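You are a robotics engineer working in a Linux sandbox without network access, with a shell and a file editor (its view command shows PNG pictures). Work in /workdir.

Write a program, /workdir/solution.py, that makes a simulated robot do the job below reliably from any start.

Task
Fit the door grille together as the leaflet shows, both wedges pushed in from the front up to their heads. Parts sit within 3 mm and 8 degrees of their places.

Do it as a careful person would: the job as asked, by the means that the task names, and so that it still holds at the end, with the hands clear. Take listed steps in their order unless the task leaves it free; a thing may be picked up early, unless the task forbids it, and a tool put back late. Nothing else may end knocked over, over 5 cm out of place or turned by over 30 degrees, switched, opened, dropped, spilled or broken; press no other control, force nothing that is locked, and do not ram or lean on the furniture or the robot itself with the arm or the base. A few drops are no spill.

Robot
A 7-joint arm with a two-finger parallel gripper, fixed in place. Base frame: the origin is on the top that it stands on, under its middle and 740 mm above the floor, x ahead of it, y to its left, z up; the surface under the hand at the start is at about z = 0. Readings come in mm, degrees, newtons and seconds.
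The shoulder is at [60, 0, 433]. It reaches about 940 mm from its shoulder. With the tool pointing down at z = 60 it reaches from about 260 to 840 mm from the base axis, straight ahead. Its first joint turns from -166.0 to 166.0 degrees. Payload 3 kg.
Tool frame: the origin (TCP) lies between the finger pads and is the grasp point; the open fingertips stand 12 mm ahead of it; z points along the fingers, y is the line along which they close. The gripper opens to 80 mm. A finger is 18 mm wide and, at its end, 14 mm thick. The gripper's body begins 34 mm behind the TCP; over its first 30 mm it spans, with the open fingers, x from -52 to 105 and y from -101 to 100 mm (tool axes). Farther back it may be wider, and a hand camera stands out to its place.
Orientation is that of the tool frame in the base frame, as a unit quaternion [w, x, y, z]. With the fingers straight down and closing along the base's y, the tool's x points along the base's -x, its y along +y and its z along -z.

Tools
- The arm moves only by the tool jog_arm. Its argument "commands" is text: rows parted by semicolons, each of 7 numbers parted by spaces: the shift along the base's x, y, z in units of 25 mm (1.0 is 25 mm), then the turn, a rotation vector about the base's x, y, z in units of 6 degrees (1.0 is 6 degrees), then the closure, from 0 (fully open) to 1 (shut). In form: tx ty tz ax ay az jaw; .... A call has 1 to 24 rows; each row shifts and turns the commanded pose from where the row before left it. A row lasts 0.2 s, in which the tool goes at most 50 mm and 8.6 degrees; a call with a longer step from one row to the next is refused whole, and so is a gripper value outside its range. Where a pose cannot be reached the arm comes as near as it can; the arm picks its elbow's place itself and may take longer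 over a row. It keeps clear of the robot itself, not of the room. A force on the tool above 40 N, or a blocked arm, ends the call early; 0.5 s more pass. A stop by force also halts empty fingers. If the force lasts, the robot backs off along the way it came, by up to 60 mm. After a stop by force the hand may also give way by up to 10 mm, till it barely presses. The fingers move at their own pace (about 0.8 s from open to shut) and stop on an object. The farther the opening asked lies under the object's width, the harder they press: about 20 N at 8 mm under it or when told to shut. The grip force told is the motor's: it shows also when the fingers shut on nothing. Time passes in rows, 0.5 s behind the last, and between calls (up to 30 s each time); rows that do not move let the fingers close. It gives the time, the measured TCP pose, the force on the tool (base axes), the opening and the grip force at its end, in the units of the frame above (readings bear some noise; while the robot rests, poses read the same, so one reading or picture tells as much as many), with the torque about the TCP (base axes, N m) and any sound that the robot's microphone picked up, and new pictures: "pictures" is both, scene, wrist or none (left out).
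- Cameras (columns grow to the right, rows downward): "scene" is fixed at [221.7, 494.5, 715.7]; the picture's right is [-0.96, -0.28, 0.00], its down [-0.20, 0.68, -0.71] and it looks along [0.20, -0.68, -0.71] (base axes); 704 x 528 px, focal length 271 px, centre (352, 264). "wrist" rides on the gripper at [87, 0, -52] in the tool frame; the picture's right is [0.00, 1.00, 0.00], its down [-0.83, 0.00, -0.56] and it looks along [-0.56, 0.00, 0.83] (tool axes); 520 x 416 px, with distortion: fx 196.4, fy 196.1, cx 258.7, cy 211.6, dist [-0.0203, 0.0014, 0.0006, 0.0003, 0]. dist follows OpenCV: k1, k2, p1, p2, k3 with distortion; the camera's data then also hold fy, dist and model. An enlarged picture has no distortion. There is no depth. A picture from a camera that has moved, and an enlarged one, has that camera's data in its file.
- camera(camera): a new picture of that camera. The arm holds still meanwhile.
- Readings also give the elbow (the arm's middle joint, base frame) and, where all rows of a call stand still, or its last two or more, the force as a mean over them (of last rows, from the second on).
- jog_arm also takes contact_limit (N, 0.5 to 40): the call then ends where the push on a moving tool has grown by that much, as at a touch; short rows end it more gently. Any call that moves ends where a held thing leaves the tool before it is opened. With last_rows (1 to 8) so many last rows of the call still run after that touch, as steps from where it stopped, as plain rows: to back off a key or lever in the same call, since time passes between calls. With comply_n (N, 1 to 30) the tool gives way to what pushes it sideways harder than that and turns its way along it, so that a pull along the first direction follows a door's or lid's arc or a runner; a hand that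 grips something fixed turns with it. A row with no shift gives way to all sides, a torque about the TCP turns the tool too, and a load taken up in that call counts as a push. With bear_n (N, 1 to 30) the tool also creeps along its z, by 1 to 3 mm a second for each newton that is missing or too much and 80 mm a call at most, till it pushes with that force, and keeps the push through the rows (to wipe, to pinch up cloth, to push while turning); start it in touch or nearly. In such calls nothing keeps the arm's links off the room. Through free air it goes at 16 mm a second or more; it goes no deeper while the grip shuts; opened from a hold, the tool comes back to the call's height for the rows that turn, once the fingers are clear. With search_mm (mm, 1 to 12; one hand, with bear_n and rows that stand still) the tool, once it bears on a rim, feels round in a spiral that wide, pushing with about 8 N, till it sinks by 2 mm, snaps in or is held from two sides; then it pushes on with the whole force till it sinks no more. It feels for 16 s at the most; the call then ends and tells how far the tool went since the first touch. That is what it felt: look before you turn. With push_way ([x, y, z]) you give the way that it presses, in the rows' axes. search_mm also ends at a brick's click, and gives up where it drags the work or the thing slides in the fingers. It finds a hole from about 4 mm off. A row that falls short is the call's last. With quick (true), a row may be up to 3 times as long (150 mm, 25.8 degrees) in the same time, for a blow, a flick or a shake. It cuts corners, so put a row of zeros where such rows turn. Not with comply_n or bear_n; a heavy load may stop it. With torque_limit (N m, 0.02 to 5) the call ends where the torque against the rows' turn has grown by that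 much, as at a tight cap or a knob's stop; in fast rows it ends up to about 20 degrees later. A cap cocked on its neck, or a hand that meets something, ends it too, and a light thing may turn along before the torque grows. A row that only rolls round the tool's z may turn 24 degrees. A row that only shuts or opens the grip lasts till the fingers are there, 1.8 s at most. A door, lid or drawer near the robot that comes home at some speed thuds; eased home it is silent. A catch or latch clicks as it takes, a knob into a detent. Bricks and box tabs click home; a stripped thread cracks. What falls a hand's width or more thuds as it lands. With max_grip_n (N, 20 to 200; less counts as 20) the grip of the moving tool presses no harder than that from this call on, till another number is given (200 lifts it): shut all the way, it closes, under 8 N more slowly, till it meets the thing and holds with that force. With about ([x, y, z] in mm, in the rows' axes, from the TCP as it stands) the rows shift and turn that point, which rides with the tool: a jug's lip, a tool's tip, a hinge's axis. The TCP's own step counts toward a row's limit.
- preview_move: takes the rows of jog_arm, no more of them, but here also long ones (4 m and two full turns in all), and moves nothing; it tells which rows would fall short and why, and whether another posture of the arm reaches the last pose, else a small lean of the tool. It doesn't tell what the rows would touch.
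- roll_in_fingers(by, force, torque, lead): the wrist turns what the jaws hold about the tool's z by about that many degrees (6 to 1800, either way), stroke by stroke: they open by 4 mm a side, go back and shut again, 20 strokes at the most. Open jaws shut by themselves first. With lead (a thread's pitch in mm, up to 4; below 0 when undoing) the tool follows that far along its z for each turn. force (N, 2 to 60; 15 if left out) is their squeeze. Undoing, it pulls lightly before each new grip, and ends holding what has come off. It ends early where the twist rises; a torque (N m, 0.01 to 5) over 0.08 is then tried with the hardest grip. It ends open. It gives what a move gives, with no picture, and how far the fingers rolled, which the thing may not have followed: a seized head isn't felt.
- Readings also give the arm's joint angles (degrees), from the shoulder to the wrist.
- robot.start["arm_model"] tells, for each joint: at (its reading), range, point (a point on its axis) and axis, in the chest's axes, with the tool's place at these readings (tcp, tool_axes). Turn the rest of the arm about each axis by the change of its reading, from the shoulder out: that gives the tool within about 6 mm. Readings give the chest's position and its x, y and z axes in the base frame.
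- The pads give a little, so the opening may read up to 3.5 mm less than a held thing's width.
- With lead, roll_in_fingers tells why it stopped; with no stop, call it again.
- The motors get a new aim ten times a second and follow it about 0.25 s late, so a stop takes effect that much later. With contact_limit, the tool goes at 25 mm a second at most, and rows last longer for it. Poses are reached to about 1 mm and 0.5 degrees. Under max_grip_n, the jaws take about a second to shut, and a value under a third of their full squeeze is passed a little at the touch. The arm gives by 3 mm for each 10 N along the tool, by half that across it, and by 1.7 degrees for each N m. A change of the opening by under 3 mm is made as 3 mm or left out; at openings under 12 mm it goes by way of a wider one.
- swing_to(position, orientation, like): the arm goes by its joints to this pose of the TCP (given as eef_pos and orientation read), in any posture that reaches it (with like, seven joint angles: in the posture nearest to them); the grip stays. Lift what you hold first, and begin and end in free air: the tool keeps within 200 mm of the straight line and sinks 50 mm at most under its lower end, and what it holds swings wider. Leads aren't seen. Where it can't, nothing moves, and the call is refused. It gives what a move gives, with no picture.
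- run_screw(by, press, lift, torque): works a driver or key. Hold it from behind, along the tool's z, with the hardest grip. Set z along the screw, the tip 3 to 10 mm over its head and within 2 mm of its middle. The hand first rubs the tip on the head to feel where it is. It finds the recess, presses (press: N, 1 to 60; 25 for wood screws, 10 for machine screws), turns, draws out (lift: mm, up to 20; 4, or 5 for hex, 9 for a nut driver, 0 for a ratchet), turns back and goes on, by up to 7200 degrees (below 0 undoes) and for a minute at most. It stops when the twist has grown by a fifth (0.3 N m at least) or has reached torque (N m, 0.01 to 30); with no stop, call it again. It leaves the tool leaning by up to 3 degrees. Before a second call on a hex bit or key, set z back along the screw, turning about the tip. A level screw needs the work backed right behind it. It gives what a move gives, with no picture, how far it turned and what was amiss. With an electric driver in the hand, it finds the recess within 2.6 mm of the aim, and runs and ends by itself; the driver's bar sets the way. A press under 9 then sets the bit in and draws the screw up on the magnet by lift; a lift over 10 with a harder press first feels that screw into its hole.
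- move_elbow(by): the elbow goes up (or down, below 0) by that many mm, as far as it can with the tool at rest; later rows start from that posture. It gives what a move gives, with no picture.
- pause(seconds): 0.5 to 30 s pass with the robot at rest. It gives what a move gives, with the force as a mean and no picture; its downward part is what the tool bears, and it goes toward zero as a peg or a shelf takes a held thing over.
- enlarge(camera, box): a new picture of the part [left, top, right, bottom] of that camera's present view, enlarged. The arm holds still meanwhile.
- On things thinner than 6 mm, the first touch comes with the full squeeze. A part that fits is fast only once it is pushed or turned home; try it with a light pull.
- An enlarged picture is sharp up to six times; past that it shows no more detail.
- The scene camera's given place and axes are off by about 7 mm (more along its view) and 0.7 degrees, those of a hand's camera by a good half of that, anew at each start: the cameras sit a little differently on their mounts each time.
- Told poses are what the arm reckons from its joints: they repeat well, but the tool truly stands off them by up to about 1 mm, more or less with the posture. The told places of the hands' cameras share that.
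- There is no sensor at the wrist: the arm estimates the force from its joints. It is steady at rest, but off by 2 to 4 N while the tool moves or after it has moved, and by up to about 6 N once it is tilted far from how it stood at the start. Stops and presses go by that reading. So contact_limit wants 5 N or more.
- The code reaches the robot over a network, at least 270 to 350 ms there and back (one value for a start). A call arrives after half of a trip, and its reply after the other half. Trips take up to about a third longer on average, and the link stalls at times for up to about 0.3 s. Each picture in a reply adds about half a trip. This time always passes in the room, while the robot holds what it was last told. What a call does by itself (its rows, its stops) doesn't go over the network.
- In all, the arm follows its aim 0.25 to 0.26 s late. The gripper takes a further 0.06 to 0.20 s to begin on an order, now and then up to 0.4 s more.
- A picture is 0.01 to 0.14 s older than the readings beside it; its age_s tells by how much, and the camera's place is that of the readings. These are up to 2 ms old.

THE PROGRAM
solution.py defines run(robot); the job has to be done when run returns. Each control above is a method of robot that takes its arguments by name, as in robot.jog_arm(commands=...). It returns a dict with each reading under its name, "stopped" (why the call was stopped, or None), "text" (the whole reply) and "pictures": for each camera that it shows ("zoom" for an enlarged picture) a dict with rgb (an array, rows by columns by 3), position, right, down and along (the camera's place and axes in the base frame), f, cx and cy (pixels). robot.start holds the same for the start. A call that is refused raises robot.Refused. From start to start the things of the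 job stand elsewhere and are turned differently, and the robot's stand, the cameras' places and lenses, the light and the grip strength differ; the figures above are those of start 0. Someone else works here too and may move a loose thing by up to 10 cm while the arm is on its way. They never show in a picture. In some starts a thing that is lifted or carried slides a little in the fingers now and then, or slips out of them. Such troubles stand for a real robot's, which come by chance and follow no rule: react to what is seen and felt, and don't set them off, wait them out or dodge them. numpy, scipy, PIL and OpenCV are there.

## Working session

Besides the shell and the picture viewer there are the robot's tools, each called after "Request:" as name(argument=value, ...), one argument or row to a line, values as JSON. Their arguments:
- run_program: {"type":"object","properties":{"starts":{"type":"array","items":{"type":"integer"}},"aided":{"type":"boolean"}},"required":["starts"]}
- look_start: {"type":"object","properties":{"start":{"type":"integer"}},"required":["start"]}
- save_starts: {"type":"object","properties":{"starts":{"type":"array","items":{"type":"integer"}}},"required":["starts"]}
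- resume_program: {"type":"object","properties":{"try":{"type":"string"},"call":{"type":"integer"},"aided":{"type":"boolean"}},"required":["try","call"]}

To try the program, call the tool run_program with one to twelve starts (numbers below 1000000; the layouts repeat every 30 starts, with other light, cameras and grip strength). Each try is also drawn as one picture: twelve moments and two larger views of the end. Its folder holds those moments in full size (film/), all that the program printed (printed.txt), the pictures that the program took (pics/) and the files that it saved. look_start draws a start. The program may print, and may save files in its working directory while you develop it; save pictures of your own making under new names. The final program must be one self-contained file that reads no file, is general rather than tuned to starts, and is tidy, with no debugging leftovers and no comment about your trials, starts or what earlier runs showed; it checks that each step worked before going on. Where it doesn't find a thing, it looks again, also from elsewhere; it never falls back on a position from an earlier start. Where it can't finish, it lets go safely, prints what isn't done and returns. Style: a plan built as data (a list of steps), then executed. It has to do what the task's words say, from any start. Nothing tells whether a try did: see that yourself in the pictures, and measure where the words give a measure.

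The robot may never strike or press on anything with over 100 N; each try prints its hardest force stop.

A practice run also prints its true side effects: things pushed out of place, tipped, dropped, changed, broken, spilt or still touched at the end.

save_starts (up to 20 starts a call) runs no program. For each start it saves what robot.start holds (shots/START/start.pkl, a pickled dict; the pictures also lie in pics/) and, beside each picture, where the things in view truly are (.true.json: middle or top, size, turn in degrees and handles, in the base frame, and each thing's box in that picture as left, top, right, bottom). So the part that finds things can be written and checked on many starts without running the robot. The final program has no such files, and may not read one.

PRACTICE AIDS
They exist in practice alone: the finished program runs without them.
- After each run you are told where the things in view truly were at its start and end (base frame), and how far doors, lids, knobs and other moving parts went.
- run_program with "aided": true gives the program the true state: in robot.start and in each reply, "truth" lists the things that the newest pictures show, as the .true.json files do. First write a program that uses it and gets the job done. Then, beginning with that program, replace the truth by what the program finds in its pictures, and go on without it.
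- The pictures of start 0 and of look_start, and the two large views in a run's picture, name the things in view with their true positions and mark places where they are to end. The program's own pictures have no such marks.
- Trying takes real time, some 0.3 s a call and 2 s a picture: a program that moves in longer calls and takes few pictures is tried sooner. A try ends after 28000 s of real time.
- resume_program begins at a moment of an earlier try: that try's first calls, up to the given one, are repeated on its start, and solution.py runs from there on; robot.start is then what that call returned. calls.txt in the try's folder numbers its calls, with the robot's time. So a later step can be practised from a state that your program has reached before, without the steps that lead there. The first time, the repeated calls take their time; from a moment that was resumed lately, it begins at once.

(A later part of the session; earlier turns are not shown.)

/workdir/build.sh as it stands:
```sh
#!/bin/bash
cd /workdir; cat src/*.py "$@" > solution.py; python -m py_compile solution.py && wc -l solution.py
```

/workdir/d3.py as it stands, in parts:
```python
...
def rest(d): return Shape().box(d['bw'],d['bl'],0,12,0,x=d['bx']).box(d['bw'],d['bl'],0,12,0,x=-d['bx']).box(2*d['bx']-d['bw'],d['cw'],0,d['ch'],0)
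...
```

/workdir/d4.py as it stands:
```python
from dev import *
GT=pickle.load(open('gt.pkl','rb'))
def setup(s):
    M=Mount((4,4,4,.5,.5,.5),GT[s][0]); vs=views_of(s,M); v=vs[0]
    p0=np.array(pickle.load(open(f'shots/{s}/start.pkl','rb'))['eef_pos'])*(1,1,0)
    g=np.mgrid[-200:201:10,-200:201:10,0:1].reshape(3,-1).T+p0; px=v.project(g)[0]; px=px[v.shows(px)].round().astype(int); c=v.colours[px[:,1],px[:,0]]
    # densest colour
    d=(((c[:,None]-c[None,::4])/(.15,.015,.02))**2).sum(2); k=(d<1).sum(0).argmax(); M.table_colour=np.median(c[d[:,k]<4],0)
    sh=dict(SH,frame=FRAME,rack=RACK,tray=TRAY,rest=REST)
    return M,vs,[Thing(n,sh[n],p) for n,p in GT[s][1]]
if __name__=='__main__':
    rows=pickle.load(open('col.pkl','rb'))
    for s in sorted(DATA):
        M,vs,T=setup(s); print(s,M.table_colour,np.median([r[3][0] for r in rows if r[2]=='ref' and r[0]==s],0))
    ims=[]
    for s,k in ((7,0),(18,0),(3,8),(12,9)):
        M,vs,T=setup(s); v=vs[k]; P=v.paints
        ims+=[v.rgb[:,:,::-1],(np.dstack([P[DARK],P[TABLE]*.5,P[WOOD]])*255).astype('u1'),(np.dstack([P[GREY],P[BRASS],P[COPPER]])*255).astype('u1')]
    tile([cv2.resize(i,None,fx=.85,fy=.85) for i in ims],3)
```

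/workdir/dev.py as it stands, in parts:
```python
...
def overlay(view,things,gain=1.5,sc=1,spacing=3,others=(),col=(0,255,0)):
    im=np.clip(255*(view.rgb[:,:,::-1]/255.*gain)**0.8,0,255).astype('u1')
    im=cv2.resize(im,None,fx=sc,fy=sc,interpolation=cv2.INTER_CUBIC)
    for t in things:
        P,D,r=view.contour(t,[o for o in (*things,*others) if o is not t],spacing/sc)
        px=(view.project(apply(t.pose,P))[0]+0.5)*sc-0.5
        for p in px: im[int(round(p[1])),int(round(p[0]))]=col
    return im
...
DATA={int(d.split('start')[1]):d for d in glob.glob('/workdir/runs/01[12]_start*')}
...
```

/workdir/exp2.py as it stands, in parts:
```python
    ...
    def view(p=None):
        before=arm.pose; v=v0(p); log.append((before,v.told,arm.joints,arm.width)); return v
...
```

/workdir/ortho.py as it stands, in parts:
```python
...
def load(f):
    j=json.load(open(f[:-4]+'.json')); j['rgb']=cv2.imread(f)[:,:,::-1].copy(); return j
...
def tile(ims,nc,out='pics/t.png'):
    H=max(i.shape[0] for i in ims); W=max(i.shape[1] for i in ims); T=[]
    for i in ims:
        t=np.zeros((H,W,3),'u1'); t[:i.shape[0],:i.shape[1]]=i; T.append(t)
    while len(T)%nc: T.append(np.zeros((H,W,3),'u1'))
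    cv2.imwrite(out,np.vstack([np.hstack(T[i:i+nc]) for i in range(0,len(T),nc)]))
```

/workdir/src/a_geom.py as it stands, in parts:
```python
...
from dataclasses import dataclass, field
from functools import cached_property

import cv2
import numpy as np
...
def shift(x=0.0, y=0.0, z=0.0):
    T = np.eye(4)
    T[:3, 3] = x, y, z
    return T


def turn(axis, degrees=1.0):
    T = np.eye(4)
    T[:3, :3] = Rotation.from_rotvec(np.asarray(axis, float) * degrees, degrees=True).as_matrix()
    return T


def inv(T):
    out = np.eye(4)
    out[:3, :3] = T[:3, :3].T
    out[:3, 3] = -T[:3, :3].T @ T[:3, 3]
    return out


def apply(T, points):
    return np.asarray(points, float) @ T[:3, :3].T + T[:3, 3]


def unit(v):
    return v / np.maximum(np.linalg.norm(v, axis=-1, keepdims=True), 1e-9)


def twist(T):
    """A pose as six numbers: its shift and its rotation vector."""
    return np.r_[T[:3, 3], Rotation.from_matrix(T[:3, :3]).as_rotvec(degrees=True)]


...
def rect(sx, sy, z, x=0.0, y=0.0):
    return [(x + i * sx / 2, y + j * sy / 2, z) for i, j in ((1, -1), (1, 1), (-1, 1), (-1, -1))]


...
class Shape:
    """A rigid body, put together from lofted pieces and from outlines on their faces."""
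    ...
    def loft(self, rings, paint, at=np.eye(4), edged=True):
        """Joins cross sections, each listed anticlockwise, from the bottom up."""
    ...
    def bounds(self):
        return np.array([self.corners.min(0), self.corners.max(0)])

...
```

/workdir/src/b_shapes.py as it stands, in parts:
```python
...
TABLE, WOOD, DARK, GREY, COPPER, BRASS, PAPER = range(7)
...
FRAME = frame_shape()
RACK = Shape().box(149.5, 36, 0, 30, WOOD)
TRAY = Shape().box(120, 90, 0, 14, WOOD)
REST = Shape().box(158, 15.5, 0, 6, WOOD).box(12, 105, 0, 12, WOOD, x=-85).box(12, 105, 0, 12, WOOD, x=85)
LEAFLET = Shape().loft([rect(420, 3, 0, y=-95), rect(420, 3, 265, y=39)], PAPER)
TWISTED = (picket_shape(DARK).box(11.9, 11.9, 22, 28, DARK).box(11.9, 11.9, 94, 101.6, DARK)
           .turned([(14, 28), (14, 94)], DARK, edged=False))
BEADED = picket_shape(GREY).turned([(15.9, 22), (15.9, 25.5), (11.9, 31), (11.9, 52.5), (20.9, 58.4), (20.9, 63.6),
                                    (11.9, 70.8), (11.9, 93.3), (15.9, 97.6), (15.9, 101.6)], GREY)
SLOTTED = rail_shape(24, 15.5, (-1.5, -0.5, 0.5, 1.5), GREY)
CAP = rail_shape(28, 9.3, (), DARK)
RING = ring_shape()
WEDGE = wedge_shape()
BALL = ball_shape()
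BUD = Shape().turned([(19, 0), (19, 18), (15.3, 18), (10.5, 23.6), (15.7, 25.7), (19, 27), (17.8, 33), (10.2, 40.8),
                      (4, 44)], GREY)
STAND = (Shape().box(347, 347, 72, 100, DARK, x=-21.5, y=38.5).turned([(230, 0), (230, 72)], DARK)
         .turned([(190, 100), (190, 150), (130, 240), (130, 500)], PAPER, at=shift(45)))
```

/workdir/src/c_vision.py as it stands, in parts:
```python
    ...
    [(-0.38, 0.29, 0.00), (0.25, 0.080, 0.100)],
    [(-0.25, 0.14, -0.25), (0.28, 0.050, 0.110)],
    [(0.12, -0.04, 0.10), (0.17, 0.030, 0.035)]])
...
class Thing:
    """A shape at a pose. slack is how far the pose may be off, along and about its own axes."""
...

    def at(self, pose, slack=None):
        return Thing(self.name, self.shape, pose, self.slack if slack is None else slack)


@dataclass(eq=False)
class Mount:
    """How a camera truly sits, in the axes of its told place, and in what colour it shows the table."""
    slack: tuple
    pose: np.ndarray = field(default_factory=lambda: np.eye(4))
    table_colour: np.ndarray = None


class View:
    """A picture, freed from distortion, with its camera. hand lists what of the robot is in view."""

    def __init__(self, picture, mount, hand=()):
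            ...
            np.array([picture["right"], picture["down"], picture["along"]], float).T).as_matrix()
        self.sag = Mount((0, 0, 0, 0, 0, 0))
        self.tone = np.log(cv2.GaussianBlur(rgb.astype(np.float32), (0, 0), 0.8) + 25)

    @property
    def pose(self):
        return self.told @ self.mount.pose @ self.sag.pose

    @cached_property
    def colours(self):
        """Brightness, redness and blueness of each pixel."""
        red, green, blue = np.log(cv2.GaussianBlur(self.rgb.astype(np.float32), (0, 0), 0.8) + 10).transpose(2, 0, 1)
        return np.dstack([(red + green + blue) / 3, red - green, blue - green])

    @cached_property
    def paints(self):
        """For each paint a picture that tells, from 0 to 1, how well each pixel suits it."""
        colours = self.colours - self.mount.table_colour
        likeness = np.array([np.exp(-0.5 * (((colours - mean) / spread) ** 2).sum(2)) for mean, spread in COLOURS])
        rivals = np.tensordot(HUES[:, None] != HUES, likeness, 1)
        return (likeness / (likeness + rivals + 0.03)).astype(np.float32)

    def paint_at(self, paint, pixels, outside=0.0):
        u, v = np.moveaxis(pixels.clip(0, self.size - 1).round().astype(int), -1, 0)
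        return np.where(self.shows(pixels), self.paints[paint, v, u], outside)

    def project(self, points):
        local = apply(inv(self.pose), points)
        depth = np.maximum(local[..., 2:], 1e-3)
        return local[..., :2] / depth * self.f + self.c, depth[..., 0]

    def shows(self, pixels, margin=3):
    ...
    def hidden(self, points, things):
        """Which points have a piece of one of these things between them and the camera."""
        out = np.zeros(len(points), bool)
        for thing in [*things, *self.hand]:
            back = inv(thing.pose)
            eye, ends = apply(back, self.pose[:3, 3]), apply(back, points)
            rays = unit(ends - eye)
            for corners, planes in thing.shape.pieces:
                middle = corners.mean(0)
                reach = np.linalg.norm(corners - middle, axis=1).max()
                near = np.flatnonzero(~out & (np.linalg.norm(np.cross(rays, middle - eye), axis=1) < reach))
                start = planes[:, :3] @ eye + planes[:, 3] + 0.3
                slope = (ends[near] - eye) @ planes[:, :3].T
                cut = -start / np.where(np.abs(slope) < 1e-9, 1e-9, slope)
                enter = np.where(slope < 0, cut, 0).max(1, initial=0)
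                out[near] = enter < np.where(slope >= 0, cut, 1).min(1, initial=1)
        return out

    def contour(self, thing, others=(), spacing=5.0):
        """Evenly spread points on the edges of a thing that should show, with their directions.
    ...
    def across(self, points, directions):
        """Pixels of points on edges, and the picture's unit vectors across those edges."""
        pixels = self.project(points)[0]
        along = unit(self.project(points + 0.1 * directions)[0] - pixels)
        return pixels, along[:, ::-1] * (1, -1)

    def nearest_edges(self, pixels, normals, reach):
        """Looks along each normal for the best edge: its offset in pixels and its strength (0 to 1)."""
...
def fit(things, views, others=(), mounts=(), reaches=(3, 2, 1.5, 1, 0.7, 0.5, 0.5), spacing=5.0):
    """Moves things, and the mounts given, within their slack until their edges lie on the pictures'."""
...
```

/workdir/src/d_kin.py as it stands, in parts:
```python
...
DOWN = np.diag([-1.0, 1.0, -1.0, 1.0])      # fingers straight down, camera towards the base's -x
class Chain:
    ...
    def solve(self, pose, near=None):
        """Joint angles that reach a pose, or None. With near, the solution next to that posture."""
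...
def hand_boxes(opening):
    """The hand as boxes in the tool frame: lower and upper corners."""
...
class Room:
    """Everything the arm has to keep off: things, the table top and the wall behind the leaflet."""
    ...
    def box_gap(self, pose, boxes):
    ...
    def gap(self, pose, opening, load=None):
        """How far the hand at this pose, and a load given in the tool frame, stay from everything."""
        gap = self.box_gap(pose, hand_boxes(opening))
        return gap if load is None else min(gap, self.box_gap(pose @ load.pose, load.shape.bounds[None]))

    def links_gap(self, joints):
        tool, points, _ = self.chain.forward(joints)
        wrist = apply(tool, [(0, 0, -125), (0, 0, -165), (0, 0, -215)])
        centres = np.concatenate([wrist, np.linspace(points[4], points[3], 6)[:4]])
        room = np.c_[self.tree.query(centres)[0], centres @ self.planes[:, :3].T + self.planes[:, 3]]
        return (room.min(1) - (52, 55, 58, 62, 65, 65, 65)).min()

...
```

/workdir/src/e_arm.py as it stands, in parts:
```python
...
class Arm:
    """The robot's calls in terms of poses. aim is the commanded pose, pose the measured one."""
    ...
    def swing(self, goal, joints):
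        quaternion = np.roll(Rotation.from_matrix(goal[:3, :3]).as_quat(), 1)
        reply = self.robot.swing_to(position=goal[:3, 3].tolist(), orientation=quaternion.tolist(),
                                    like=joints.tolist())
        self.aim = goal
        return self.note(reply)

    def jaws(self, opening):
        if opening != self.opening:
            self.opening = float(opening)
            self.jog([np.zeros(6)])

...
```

View /workdir/pics/t.png

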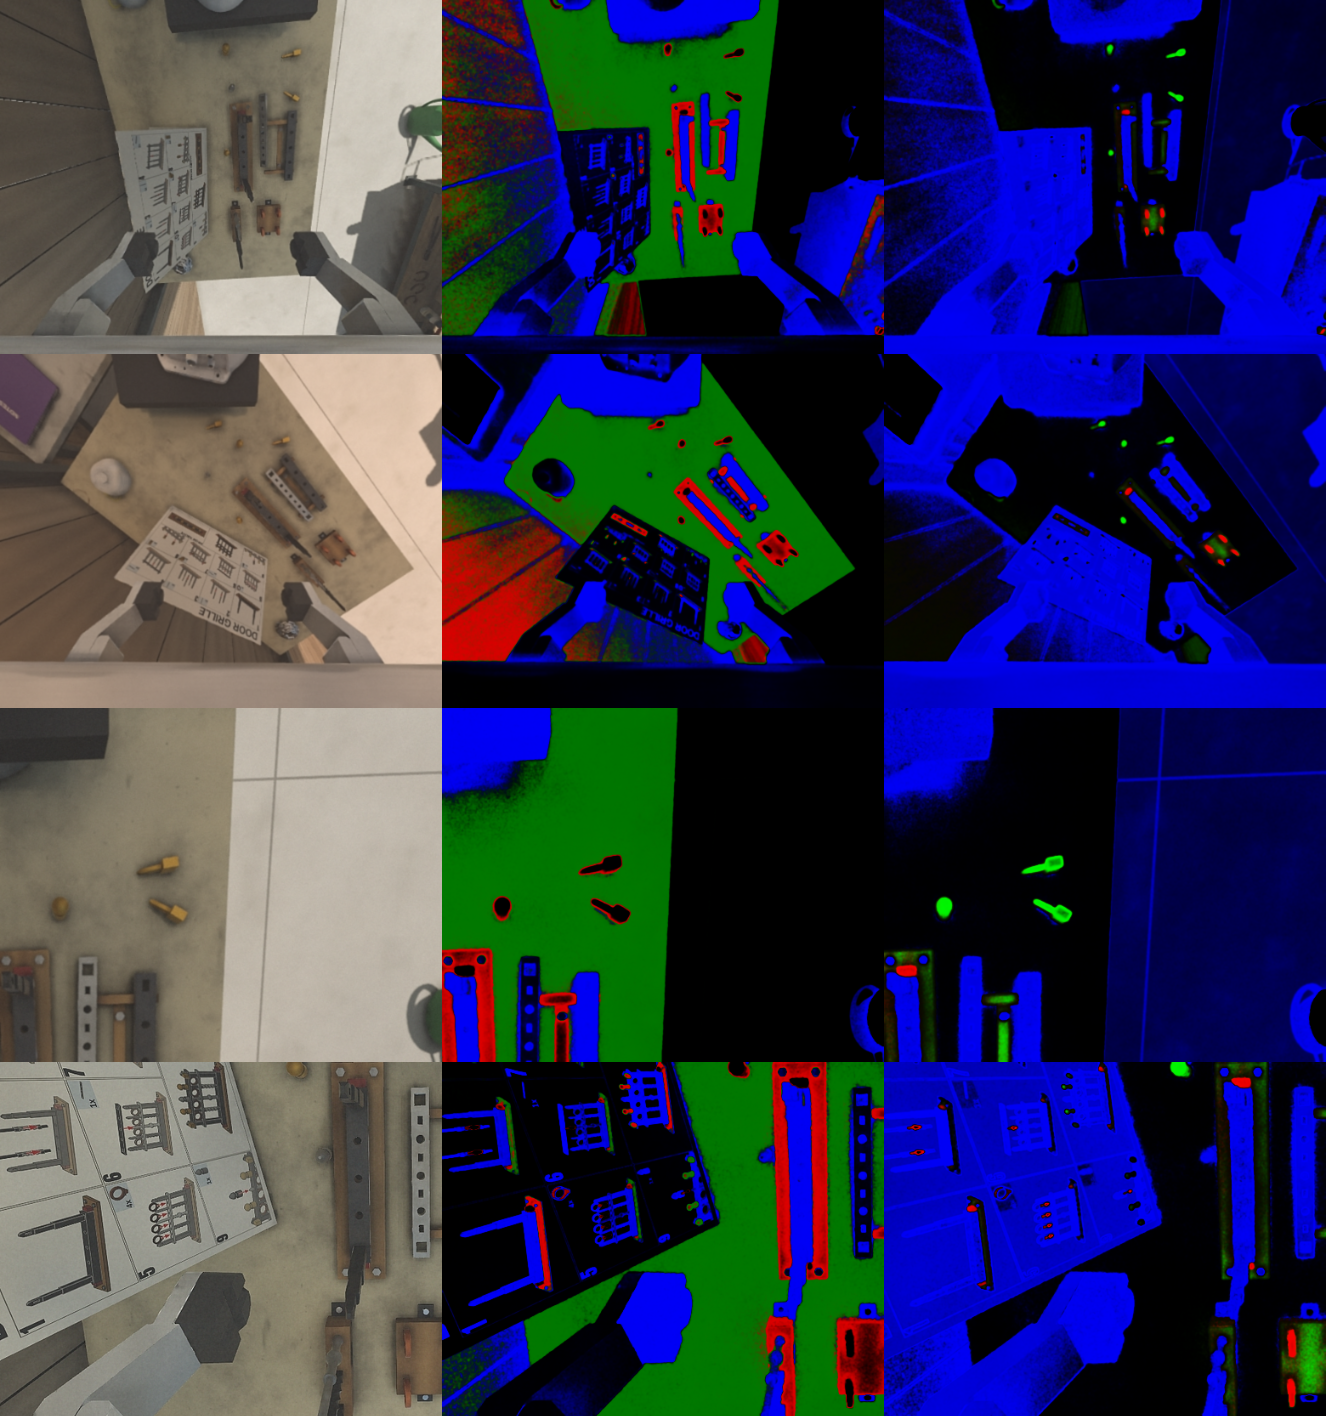

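```bash
cd /workdir && sed -i 's/\[(-0.25, 0.14, -0.25), (0.28, 0.050, 0.110)\]/[(-0.20, 0.14, -0.28), (0.30, 0.050, 0.125)]/' src/c_vision.py && cat > src/f_find.py <<'EOF'


# ---------------------------------------------------------------------------
# Finding things anywhere in a picture
# ---------------------------------------------------------------------------

def grid(centre, radius, step):
    """Points on a level disc."""
    offsets = np.mgrid[-radius:radius + 1:step, -radius:radius + 1:step, 0:1].reshape(3, -1).T
    return centre + offsets[np.linalg.norm(offsets, axis=1) <= radius]


def resting(shape, rotation=np.eye(4), height=0.0):
    """The pose of a shape that rests, turned so, at this height over the origin."""
    corners = apply(rotation, shape.corners)
    return shift(*-(corners.min(0) + corners.max(0))[:2] / 2, height - corners[:, 2].min()) @ rotation


def slack_at_rest(pose, mm, degrees):
    """Slack, in its own axes, of a thing that may slide and turn on its support but hardly tilt."""
    up = np.abs(pose[2, :3])
    return (*(mm * (1 - up ** 2) + 1.0), *(degrees * up ** 2 + 1.0))


def commonest_colours(view, points, count=3):
    pixels = view.project(points)[0]
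    u, v = pixels[view.shows(pixels)].round().astype(int).T
    colours, found = view.colours[v, u], []
    while len(found) < count and len(colours) > 20:
        distance = (((colours[:, None] - colours[::4]) / (0.15, 0.015, 0.02)) ** 2).sum(2)
        alike = distance[:, (distance < 1).sum(0).argmax()] < 5
        found.append(np.median(colours[alike], 0))
        colours = colours[~alike]
    return found


def marks(shape, rest, count=60):
    """Points of a resting shape that show from above with their paints, and points just beside it."""
    points, normals = apply(rest, shape.skin[:, 0]), shape.skin[:, 1] @ rest[:3, :3].T
    shows = normals[:, 2] > -0.2
    for _, planes in shape.pieces:
        shows &= ((shape.skin[:, 0] + shape.skin[:, 1]) @ planes[:, :3].T + planes[:, 3]).max(1) > 0
    weight = np.cumsum(shows * (normals[:, 2] + 0.5))
    chosen = np.searchsorted(weight, (np.arange(count) + 0.5) / count * weight[-1])
    corners = apply(rest, shape.corners)
    hull = corners[ConvexHull(corners[:, :2]).vertices]
    way = np.r_[0, np.cumsum(np.linalg.norm((np.roll(hull, -1, 0) - hull)[:, :2], axis=1))]
    at = (np.arange(count // 2) + 0.5) / (count // 2) * way[-1]
    rim = np.array([np.interp(at, way[:-1], column, period=way[-1]) for column in hull.T]).T
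    beside = rim + 5 * unit(np.cross(np.roll(rim, -1, 0) - np.roll(rim, 1, 0), Z) * (1, 1, 0))
    return points[chosen], shape.paint[chosen], beside


def proposals(view, shape, rest, period, centre, radius, count):
    """Poses near a centre at which a resting shape's paints suit the picture best.

    period is the turn about the vertical after which the shape looks the same."""
    points, paints, beside = marks(shape, rest)
    span = np.linalg.norm(points[:, :2], axis=1).max()
    step = float(np.clip(span / 25, 2.5, 8))
    main = np.bincount(paints).argmax()
    places = grid(centre, radius, step)
    for lead in points[np.argsort(np.linalg.norm(points[:, :2], axis=1) + 1e3 * (paints != main))[:1]]:
        around = [view.paint_at(main, view.project(places + Z * lead[2] + d * np.hypot(*lead[:2]))[0])
                  for d in (X, Y, -X, -Y, 0 * X)]
        places = places[np.max(around, 0) > 0.25]
    places = places[view.shows(view.project(places)[0])]
    if not len(places):
        return []
    yaws = np.linspace(0, period, math.ceil(math.radians(period) * span / (2 * step)) or 1, endpoint=False)
    scores = np.zeros((len(places), len(yaws)))
    for k, yaw in enumerate(yaws):
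        on, off = (view.project(places[:, None] + apply(turn(Z, yaw), p))[0] for p in (points, beside))
        scores[:, k] = view.paint_at(paints, on, 0.3).mean(1) - 0.6 * view.paint_at(main, off, 0.5).mean(1)
    best, found = scores.max(1), []
    while len(found) < count and best.max() > 0.2:
        i = best.argmax()
        found.append((best[i], shift(*places[i]) @ turn(Z, yaws[scores[i].argmax()]) @ rest))
        best[np.linalg.norm(places - places[i], axis=1) < max(14, 0.2 * span)] = 0
    return found


def support(view, thing, others):
    """How well a picture bears out a thing's edges and its paints (0 to 1), and how much of it shows."""
    skin = thing.shape.skin[::1 + len(thing.shape.skin) // 600]
    paints = thing.shape.paint[::1 + len(thing.shape.skin) // 600]
    points = apply(thing.pose, skin[:, 0])
    facing = (unit(view.pose[:3, 3] - points) * (skin[:, 1] @ thing.pose[:3, :3].T)).sum(1).clip(0)
    facing *= ~view.hidden(points, [thing])
    pixels = view.project(points)[0]
    seen = facing * view.shows(pixels) * ~view.hidden(points, others)
    edges, directions, rim = view.contour(thing, others, 3.0)
    if rim.sum() < 6 or not seen.any():
        return 0.0, 0.0, 0.0
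    edges = apply(thing.pose, edges[rim])
    edge_pixels, normals = view.across(edges, directions[rim] @ thing.pose[:3, :3].T)
    reach = np.maximum(1.3 * view.f[0] / view.project(edges)[1], 1.8)
    offset, strength = view.nearest_edges(edge_pixels, normals, reach)
    return (np.mean(strength * np.maximum(1 - (offset / reach) ** 2, 0)),
            np.average(view.paint_at(paints, pixels), weights=seen), seen.sum() / facing.sum())
EOF
cat > d5.py <<'EOF'
from d4 import *
import itertools
K={'frame':(FRAME,180,[resting(FRAME)]),'leaflet':(LEAFLET,360,[resting(LEAFLET)]),'rack':(RACK,180,[resting(RACK)]),'tray':(TRAY,180,[resting(TRAY)]),'rest':(REST,180,[resting(REST)])}
for s in sorted(DATA):
    M,vs,T=setup(s); v=vs[0]; g=grid(np.zeros(3),450,12); g=g[~v.hidden(g,[Thing('s',STAND,np.eye(4))])]
    cs=commonest_colours(v,g); M.table_colour=cs[0]; M.pose=np.eye(4); out=f'{s} {cs[0]}'
    for n in ('frame','leaflet'):
        sh,per,(r,)=K[n]; t0=time.time(); P=proposals(v,sh,r,per,np.zeros(3),850,3); t1=time.time()-t0
        gt=[t for t in T if t.name==n][0]; out+=f'\n   {n} {t1:.1f}s'
        for sc,p in P:
            t=Thing(n,sh,p,slack_at_rest(p,15,6)); fit([t],[v],reaches=(15,10,8,6,5,4,3)); d=twist(inv(gt.pose)@t.pose)
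            out+=f' | {sc:.2f} {np.array(support(v,t,[]))} d {np.hypot(*d[:2]):.0f} {d[5]:.0f}'
    print(out)
EOF
python d5.py
```

```text
0 [ 4.74  0.01 -0.16]
   frame 2.4s | 0.67 [0.73 0.79 1.  ] d 4 179 | 0.52 [0.47 0.65 1.  ] d 29 -1 | 0.51 [0.47 0.64 1.  ] d 35 -180
   leaflet 4.3s | 0.76 [0.31 0.91 1.  ] d 7 11 | 0.75 [0.21 0.86 1.  ] d 49 23 | 0.72 [0.29 0.92 1.  ] d 44 -7
2 [ 4.89  0.05 -0.18]
   frame 2.0s | 0.68 [0.64 0.8  1.  ] d 9 -180 | 0.55 [0.44 0.63 1.  ] d 33 -180 | 0.53 [0.32 0.67 1.  ] d 32 -177
   leaflet 2.5s | 0.78 [0.2  0.87 1.  ] d 34 15 | 0.73 [0.32 0.91 1.  ] d 11 10 | 0.72 [0.27 0.81 1.  ] d 62 18
3 [ 4.7   0.07 -0.17]
   frame 1.4s | 0.65 [0.63 0.79 1.  ] d 5 0 | 0.62 [0.47 0.73 1.  ] d 33 2 | 0.56 [0.39 0.68 1.  ] d 62 3
   leaflet 4.4s | 0.80 [0.25 0.89 1.  ] d 17 15 | 0.77 [0.21 0.87 1.  ] d 40 21 | 0.76 [0.2  0.88 1.  ] d 89 -20Traceback (most recent call last):
  File "/workdir/d5.py", line 9, in <module>
    gt=[t for t in T if t.name==n][0]; out+=f'\n   {n} {t1:.1f}s'
       ~~~~~~~~~~~~~~~~~~~~~~~~~~~^^^
IndexError: list index out of range
```

```bash
cd /workdir && cat > d6.py <<'EOF'
from d4 import *
ims=[]; acc={}
for s in sorted(DATA):
    M,vs,T=setup(s); L=[t for t in T if t.name=='leaflet']
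    if not L: print(s,'none'); continue
    L=L[0]; print(s,twist(inv(T[0].pose)@L.pose)[[0,1,5]])
    for y1 in (39,44,48,52,56,60):
        for z1 in (255,260,265):
            sh=Shape().loft([rect(420,3,0,y=-95),rect(420,3,z1,y=y1)],PAPER); t=Thing('l',sh,L.pose)
            acc.setdefault((y1,z1),[]).append(np.mean([support(v,t,[])[0] for v in vs if 'wrist' in v.name][:4]))
    if s in (0,7,12): ims+=[overlay(vs[0],[L],gain=1.1),overlay(vs[6],[L],gain=1.1)]
print({k:round(np.mean(v),2) for k,v in acc.items()}); tile(ims,2)
EOF
python d6.py
```

```text
0 [-99.23 288.92  -1.06]
2 [-67.72 267.74   0.6 ]
3 [-56.79 285.43   6.86]
4 none
5 none
7 [-113.92  232.5    -5.05]
9 [109.66 273.16  -5.11]
11 [ 29.91 282.29   6.24]
12 [114.56 259.94  13.43]
14 none
15 none
16 none
18 [ 45.41 258.08  14.63]
{(39, 255): np.float64(0.6), (39, 260): np.float64(0.58), (39, 265): np.float64(0.58), (44, 255): np.float64(0.61), (44, 260): np.float64(0.62), (44, 265): np.float64(0.61), (48, 255): np.float64(0.61), (48, 260): np.float64(0.64), (48, 265): np.float64(0.63), (52, 255): np.float64(0.59), (52, 260): np.float64(0.61), (52, 265): np.float64(0.68), (56, 255): np.float64(0.57), (56, 260): np.float64(0.61), (56, 265): np.float64(0.66), (60, 255): np.float64(0.56), (60, 260): np.float64(0.61), (60, 265): np.float64(0.58)}
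```

View /workdir/pics/t.png

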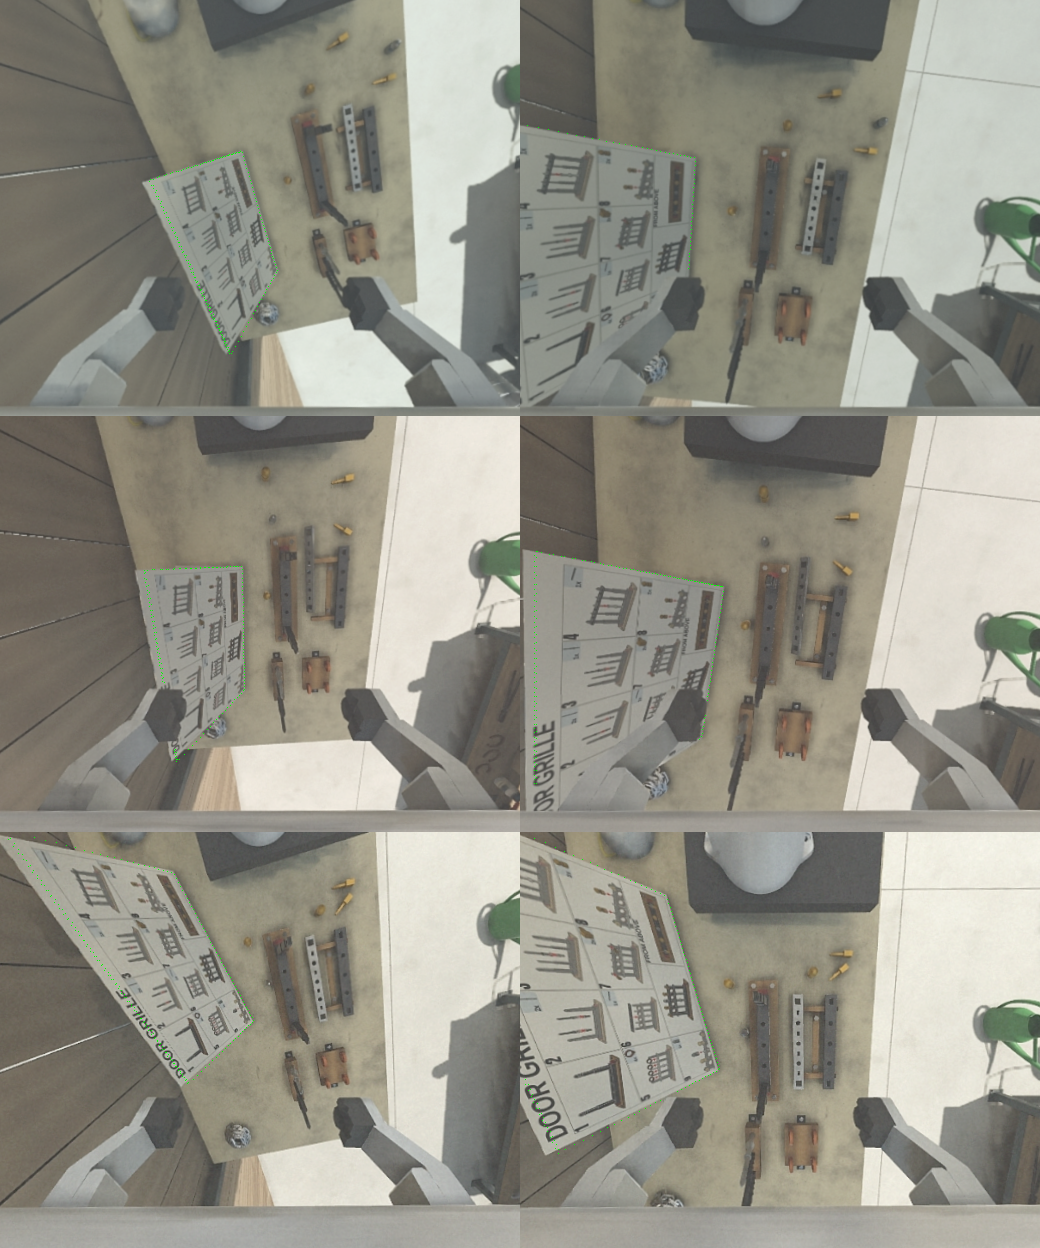

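```bash
cd /workdir && sed -i 's/rect(420, 3, 265, y=39)/rect(420, 3, 265, y=53.5)/' src/b_shapes.py && python - <<'EOF'
s=open('src/f_find.py').read()
a=s.index('def proposals'); b=s.index('def support')
s=s[:a]+'''def proposals(view, shape, rest, period, centre, radius, count):
    """Poses near a centre at which a resting shape's paints suit the picture best.

    period is the turn about the vertical after which the shape looks the same."""
    span = np.linalg.norm(apply(rest, shape.corners)[:, :2], axis=1).max()
    step = float(np.clip(span / 25, 2.5, 8))
    points, paints, beside = marks(shape, rest, 1.5 + 1.2 * step)
    main = np.bincount(paints).argmax()
    places = grid(centre, radius, step)
    inner = points[np.argsort(np.linalg.norm(points[:, :2], axis=1))[:3]]
    inner = np.concatenate([apply(turn(Z, yaw), inner) for yaw in range(0, 360, 90)])
    pixels = view.project(places[:, None] + inner)[0]
    places = places[view.paint_at(np.unique(paints)[:, None, None], pixels).max((0, 2)) > 0.4]
    if not len(places):
        return []
    yaws = np.linspace(0, period, math.ceil(math.radians(period) * span / (2 * step)) or 1, endpoint=False)
    scores = np.zeros((len(places), len(yaws)))
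    for k, yaw in enumerate(yaws):
        on, off = (view.project(places[:, None] + apply(turn(Z, yaw), p))[0] for p in (points, beside))
        scores[:, k] = (view.paint_at(paints, on, 0.4).mean(1)
                        - (0.5 * view.paint_at(main, off, 0.5) - 0.25 * view.paint_at(TABLE, off)).mean(1))
    best, found = scores.max(1), []
    while len(found) < count and best.max() > 0.3:
        i = best.argmax()
        found.append((best[i], shift(*places[i]) @ turn(Z, yaws[scores[i].argmax()]) @ rest))
        best[np.linalg.norm(places - places[i], axis=1) < max(14, 0.2 * span)] = 0
    return found


'''+s[b:]
s=s.replace('def marks(shape, rest, count=60):','def marks(shape, rest, apart, count=60):').replace('rim + 5 * unit','rim + apart * unit')
open('src/f_find.py','w').write(s)
s=open('d5.py').read()
s=s.replace("gt=[t for t in T if t.name==n][0];","gt=([t for t in T if t.name==n]+T)[0];").replace("850,3)","850,2)")
open('d5.py','w').write(s)
EOF
python d5.py
```

```text
0 [ 4.74  0.01 -0.16]
   frame 2.7s | 0.88 [0.72 0.79 1.  ] d 4 180 | 0.70 [0.49 0.61 1.  ] d 38 180
   leaflet 4.2s | 0.95 [0.9  0.88 1.  ] d 6 1 | 0.91 [0.64 0.89 1.  ] d 49 0
2 [ 4.89  0.05 -0.18]
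   frame 3.4s | 0.89 [0.62 0.79 1.  ] d 9 -180 | 0.73 [0.44 0.66 1.  ] d 31 -180
   leaflet 3.8s | 0.93 [0.89 0.89 1.  ] d 6 1 | 0.89 [0.28 0.77 1.  ] d 122 -179
3 [ 4.7   0.07 -0.17]
   frame 3.1s | 0.85 [0.62 0.79 1.  ] d 5 0 | 0.79 [0.49 0.71 1.  ] d 32 0
   leaflet 5.6s | 0.96 [0.52 0.88 1.  ] d 32 -1 | 0.93 [0.34 0.9  1.  ] d 91 128
4 [ 4.71 -0.   -0.15]
   frame 2.0s | 0.89 [0.68 0.79 1.  ] d 10 180 | 0.74 [0.45 0.71 1.  ] d 37 180
   leaflet 6.2s | 1.03 [0.8  0.86 1.  ] d 214 -11 | 0.92 [0.67 0.87 1.  ] d 249 -10
5 [ 5.42  0.   -0.06]
   frame 3.2s | 0.37 [0.31 0.33 1.  ] d 162 -1 | 0.33 [0.31 0.35 1.  ] d 163 -4
   leaflet 0.1s | 0.31 [0.06 0.22 0.48] d 409 94
7 [ 4.71  0.06 -0.16]
   frame 2.4s | 0.88 [0.7  0.81 1.  ] d 4 180 | 0.74 [0.36 0.67 1.  ] d 29 -175
   leaflet 3.4s | 0.97 [0.88 0.88 1.  ] d 5 1 | 0.88 [0.59 0.78 1.  ] d 75 0
9 [ 4.8  -0.01 -0.12]
   frame 3.8s | 0.81 [0.54 0.79 1.  ] d 2 0 | 0.73 [0.41 0.69 1.  ] d 26 5
   leaflet 4.2s | 1.01 [0.84 0.85 1.  ] d 2 1 | 1.01 [0.62 0.87 1.  ] d 52 1
11 [ 4.58  0.07 -0.16]
   frame 3.4s | 0.92 [0.59 0.8  1.  ] d 14 0 | 0.85 [0.53 0.75 1.  ] d 23 1
   leaflet 5.1s | 0.99 [0.93 0.85 1.  ] d 8 1 | 0.89 [0.73 0.85 1.  ] d 51 1
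12 [ 4.77  0.04 -0.16]
   frame 3.0s | 0.85 [0.45 0.75 1.  ] d 4 -177 | 0.77 [0.49 0.64 1.  ] d 37 -180
   leaflet 5.2s | 1.01 [0.71 0.84 1.  ] d 3 -1 | 0.93 [0.37 0.76 1.  ] d 80 2
14 [ 5.51  0.04 -0.06]
   frame 2.6s | 0.38 [0.2  0.23 0.98] d 676 166 | 0.35 [0.17 0.25 0.93] d 703 168
   leaflet 0.1s
15 [ 4.88  0.08 -0.2 ]
   frame 1.7s | 0.95 [0.69 0.83 1.  ] d 1 -180 | 0.74 [0.2 0.5 1. ] d 161 -4
   leaflet 6.9s | 0.74 [0.25 0.8  0.88] d 86 167 | 0.63 [0.29 0.57 0.84] d 96 176
16 [ 4.72  0.09 -0.19]
   frame 1.9s | 0.85 [0.77 0.78 1.  ] d 4 0 | 0.75 [0.37 0.51 1.  ] d 154 2
   leaflet 6.3s | 0.89 [0.44 0.47 1.  ] d 136 -164 | 0.89 [0.27 0.81 0.97] d 236 9
18 [ 4.79  0.15 -0.22]
   frame 3.2s | 0.90 [0.67 0.81 1.  ] d 5 0 | 0.83 [0.54 0.76 1.  ] d 36 1
   leaflet 5.5s | 1.04 [0.79 0.85 1.  ] d 8 -3 | 0.98 [0.61 0.86 1.  ] d 47 -1
```

```bash
cd /workdir && cat > d7.py <<'EOF'
from d4 import *
roll=lambda sh,a:resting(sh,turn(X,a))
K={'rack':(RACK,[(resting(RACK),180)]),'tray':(TRAY,[(resting(TRAY),180)]),'rest':(REST,[(resting(REST),180)]),
'twisted picket':(TWISTED,[(resting(TWISTED,height=8),0)]),'beaded picket':(BEADED,[(resting(BEADED,height=8),0)]),
'slotted rail':(SLOTTED,[(resting(SLOTTED,height=12),180),(roll(SLOTTED,40),360)]),'cap rail':(CAP,[(resting(CAP,height=12),180)]),
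'copper ring':(RING,[(resting(RING,height=7),180)]),'brass wedge':(WEDGE,[(resting(WEDGE),360)]),'ball finial':(BALL,[(resting(BALL),0)]),'bud finial':(BUD,[(resting(BUD),0)])}
rows=[]
for s in map(int,sys.argv[2:]):
    M,vs,T=setup(s); v=vs[0]; g=apply(T[0].pose,np.mgrid[-300:300:10,-200:100:10,0:1].reshape(3,-1).T); M.table_colour=commonest_colours(v,g)[0]
    z=T[0].pose[2,3]; st=Thing('stand',STAND,np.eye(4)); L=[t for t in T if t.name=='leaflet']
    if not L:
        c=[Thing('leaflet',LEAFLET,p,slack_at_rest(p,20,8)) for _,p in proposals(vs[6],LEAFLET,resting(LEAFLET),360,apply(T[0].pose,[0,250,0]),200,3)]
        for t in c: fit([t],[vs[6]],reaches=(20,15,10,8,6,4,3))
        L=[max(c,key=lambda t:support(vs[6],t,[])[0])]
    for v in vs[1:-3]:
        if 'zoom' not in v.name: continue
        for n,(sh,rests) in K.items():
            others=[T[0],st]+L+([t for t in T[1:4]] if n not in('rack','tray','rest') else [])
            gts=[t for t in T if t.name==n]; t0=time.time(); hit=set()
            for r,per in rests:
                for sc,p in proposals(v,sh,r,per,apply(T[0].pose,[-20,-40,0]),520,len(gts)+2):
                    t=Thing(n,sh,p,slack_at_rest(p,5,10))
                    if support(v,t,others)[2]<.5: continue
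                    fit([t],[v],others,reaches=(6,4,3,2,1.5,1.2)); e,pa,seen=support(v,t,others)
                    mid=lambda t:apply(t.pose,t.shape.bounds.mean(0)); near=min(T,key=lambda g:np.linalg.norm(mid(g)-mid(t)))
                    d=np.linalg.norm(mid(near)-mid(t)); rows.append((s,v.name,n,near.name if d<25 else '-',d,sc,e,pa,seen))
                    if d<4 and near.name==n: hit.add(id(near))
            for g_ in gts:
                e,pa,seen=support(v,g_,others)
                if id(g_) not in hit and seen>.9: rows.append((s,v.name,n,'MISS',0,0,e,pa,seen))
pickle.dump(rows,open(sys.argv[1],'wb'))
EOF
cat > d8.py <<'EOF'
import pickle,numpy as np
np.set_printoptions(precision=2,suppress=True,linewidth=180)
rows=pickle.load(open('a.pkl','rb'))+pickle.load(open('b.pkl','rb'))
for n in sorted({r[2] for r in rows}):
    R=[r for r in rows if r[2]==n and r[8]>.75]; ok=np.array([r[4:] for r in R if r[3]==n and r[4]<4]); 
    print(n,len(ok),'miss',[(r[0],r[1][:3]) for r in R if r[3]=='MISS'][:6],sum(r[3]=='MISS' for r in R))
    if len(ok): print('   true: d',np.percentile(ok[:,0],[50,95]),'edge',np.percentile(ok[:,2],[0,10,50]),'paint',np.percentile(ok[:,3],[0,10,50]),'prod',np.percentile(ok[:,2]*ok[:,3],[0,10,50]))
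    bad=sorted([r for r in R if r[3]!='MISS' and not(r[3]==n and r[4]<4)],key=lambda r:-r[6]*r[7])
    print('   false:',' | '.join(f'{r[0]}/{r[1][:3]} {r[3][:7]} {r[4]:.0f} e{r[6]:.2f} p{r[7]:.2f}' for r in bad[:4]))
EOF
export OMP_NUM_THREADS=1 OPENBLAS_NUM_THREADS=1; time (python d7.py a.pkl 0 2 3 4 & python d7.py b.pkl 7 9 12 18; wait); python d8.py
```

```text
ball finial 86 miss [] 0
   true: d [0.75 1.99] edge [0.42 0.55 0.66] paint [0.42 0.55 0.68] prod [0.24 0.33 0.45]
   false: 3/009 brass w 14 e0.61 p0.63 | 7/016 ball fi 5 e0.62 p0.58 | 7/009 brass w 14 e0.60 p0.58 | 9/017 brass w 21 e0.60 p0.57
beaded picket 2 miss [(3, '024'), (4, '024'), (7, '024'), (9, '024'), (12, '024'), (18, '018')] 8
   true: d [0.7  1.07] edge [0.62 0.63 0.67] paint [0.78 0.78 0.81] prod [0.52 0.53 0.54]
   false: 18/024 twisted 6 e0.63 p0.83 | 4/024 twisted 1 e0.65 p0.78 | 3/016 - 98 e0.52 p0.93 | 7/024 twisted 1 e0.58 p0.81
brass wedge 45 miss [(3, '009'), (3, '011'), (7, '011'), (9, '031'), (12, '011'), (18, '009')] 8
   true: d [0.87 3.16] edge [0.47 0.52 0.67] paint [0.58 0.71 0.79] prod [0.31 0.39 0.51]
   false: 7/011 brass w 4 e0.74 p0.89 | 12/011 brass w 5 e0.75 p0.87 | 3/009 brass w 7 e0.68 p0.84 | 18/011 brass w 5 e0.66 p0.84
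bud finial 23 miss [(3, '010'), (3, '016'), (3, '028'), (3, '039'), (4, '008'), (4, '016')] 10
   true: d [1.5  3.54] edge [0.3  0.37 0.51] paint [0.61 0.69 0.84] prod [0.19 0.29 0.41]
   false: 12/010 - 99 e0.59 p0.90 | 7/010 - 92 e0.55 p0.89 | 12/016 - 68 e0.54 p0.90 | 2/011 - 86 e0.56 p0.86
cap rail 19 miss [(0, '011'), (0, '031'), (2, '011'), (2, '019'), (3, '031'), (4, '011')] 13
   true: d [0.56 1.65] edge [0.29 0.53 0.58] paint [0.93 0.93 0.95] prod [0.27 0.5  0.55]
   false: 9/019 slotted 8 e0.80 p0.91 | 9/018 slotted 8 e0.80 p0.91 | 18/028 cap rai 24 e0.74 p0.94 | 18/017 cap rai 12 e0.69 p0.95
copper ring 63 miss [(0, '018'), (0, '019'), (0, '019'), (0, '024'), (0, '024'), (0, '028')] 36
   true: d [2.26 3.64] edge [0.36 0.45 0.58] paint [0.65 0.71 0.81] prod [0.29 0.37 0.48]
   false: 9/019 copper  5 e0.77 p0.78 | 9/019 copper  4 e0.64 p0.86 | 3/019 copper  6 e0.65 p0.84 | 2/027 copper  5 e0.72 p0.76
rack 0 miss [(0, '018'), (0, '024'), (0, '028'), (2, '018'), (2, '019'), (2, '024')] 22
   false: 18/010 - 64 e0.75 p0.70 | 4/011 - 75 e0.72 p0.68 | 2/010 - 111 e0.73 p0.64 | 7/011 - 80 e0.64 p0.71
rest 6 miss [(0, '028'), (0, '031'), (0, '035'), (2, '011'), (2, '019'), (2, '027')] 29
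   true: d [1.15 3.08] edge [0.33 0.34 0.44] paint [0.31 0.32 0.45] prod [0.13 0.14 0.18]
   false: 12/018 rack 19 e0.40 p0.57 | 2/019 rack 19 e0.36 p0.52 | 18/019 - 27 e0.28 p0.63 | 2/017 - 91 e0.37 p0.37
slotted rail 34 miss [(0, '019'), (0, '028'), (0, '039'), (2, '019'), (2, '027'), (2, '039')] 23
   true: d [1.74 3.28] edge [0.29 0.39 0.79] paint [0.81 0.86 0.92] prod [0.24 0.36 0.72]
   false: 3/018 - 25 e0.91 p0.90 | 9/038 slotted 5 e0.85 p0.95 | 9/038 slotted 7 e0.85 p0.95 | 3/019 - 29 e0.89 p0.91
tray 6 miss [(0, '018'), (0, '024'), (0, '028'), (2, '019'), (2, '024'), (2, '027')] 19
   true: d [0.65 1.2 ] edge [0.57 0.59 0.65] paint [0.47 0.47 0.49] prod [0.3  0.3  0.32]
   false: 4/024 tray 6 e0.56 p0.58 | 0/024 tray 22 e0.40 p0.52 | 0/019 - 26 e0.45 p0.46 | 4/024 tray 22 e0.29 p0.52
twisted picket 0 miss [(0, '024'), (0, '024'), (2, '024'), (2, '024'), (3, '024'), (3, '024')] 16
   false: 12/027 - 77 e0.44 p0.95 | 7/039 - 67 e0.51 p0.83 | 2/039 - 94 e0.43 p0.96 | 9/038 - 70 e0.44 p0.94
real	8m34.920s
user	16m11.945s
sys	0m19.504s
```

```bash
cd /workdir && python - <<'EOF'
s=open('src/a_geom.py').read()
a=s.index('    @cached_property\n    def cloud'); 
s=s[:a]+'''    @cached_property
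    def middle(self):
        return self.bounds.mean(0)

    @cached_property
    def spheres(self):
        """Middle and radius of a ball around each piece."""
        return np.array([(*c.mean(0), np.linalg.norm(c - c.mean(0), axis=1).max()) for c, _ in self.pieces])

    @cached_property
    def cloud(self):
        """Points spread over the surface, with the outermost corners among them."""
        spacing = 5 if np.ptp(self.bounds, axis=0).max() < 350 else 12
        points = np.concatenate([self.corners[ConvexHull(self.corners).vertices], self.corners, self.skin[:, 0]])
        return points[np.unique(np.round(points / spacing), axis=0, return_index=True)[1]]
'''
s=s.replace("from functools import cached_property\n","from functools import cached_property\nfrom itertools import product\n")
open('src/a_geom.py','w').write(s)
s=open('src/c_vision.py').read()
a=s.index('            rays = unit(ends - eye)'); b=s.index('                start = planes')
s=s[:a]+'''            to_pieces, radii = thing.shape.spheres[:, :3] - eye, thing.shape.spheres[:, 3]
            grazed = (to_pieces ** 2).sum(1) - (unit(ends - eye) @ to_pieces.T) ** 2 < radii ** 2
            for k in np.flatnonzero(grazed.any(0)):
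                near, planes = np.flatnonzero(grazed[:, k] & ~out), thing.shape.pieces[k][1]
'''+s[b:]
s=s.replace('''    def at(self, pose, slack=None):
        return Thing(self.name, self.shape, pose, self.slack if slack is None else slack)
''','''    def at(self, pose, slack=None):
        return Thing(self.name, self.shape, pose, self.slack if slack is None else slack)

    @property
    def middle(self):
        return apply(self.pose, self.shape.middle)

    @property
    def corners(self):
        return apply(self.pose, self.shape.corners)

    @property
    def cloud(self):
        return apply(self.pose, self.shape.cloud)
''')
open('src/c_vision.py','w').write(s)
EOF
cat > exp3.py <<'EOF'

def run(robot):
    import pickle
    arm=Arm(robot); rng=np.random.default_rng(int(robot.start['eef_pos'][0]*10)); out=[]
    stand=Thing('stand',STAND,np.eye(4)); room=Room(arm.chain,[stand],0,(1,0,0,3000))
    T=shift(400,0,350)@DOWN; arm.swing(T,arm.chain.solve(T)); arm.jaws(33)
    n=0
    while n<220:
        az=rng.uniform(-100,50); r=rng.uniform(160,330); p=(r*math.cos(math.radians(az)),r*math.sin(math.radians(az)),16)
        if -150<p[1]<225 and p[0]<168: continue
        G=shift(*p)@turn(Z,rng.uniform(-180,180))@turn(Y,rng.choice([0,0,15,30,45,60,-15]))@DOWN
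        q=arm.chain.solve(G)
        if q is None: continue
        b=hand_boxes(33); room.planes[0,3]=100; g=room.box_gap(G,b[6:]); lg=room.links_gap(q); room.planes[0,3]=0
        if g<-3 or lg<-25 or room.gap(G,33)<-3 or (g>39 and lg>40 and rng.random()<.8): continue
        n+=1; H=G@shift(z=-70); H[2,3]+=100; rows=[]; A=arm.aim
        M=shift(60)@turn(Z,az)@shift(340,0,350); M[:3,:3]=G[:3,:3]
        for B in (M,H,G@shift(z=-70),G):
            w=np.r_[(B-A)[:3,3]/25,Rotation.from_matrix(B[:3,:3]@A[:3,:3].T).as_rotvec(degrees=True)/6,1-33/80]; rows.append(' '.join('%.4f'%v for v in w)); A=B
        try: t=robot.preview_move(commands=';'.join(rows))['text']
        except robot.Refused as e: t='REF '+str(e)
        out.append((G,q,g,lg,t))
    pickle.dump(out,open('log.pkl','wb'))
EOF
./build.sh exp3.py
```

```text
789 solution.py
```

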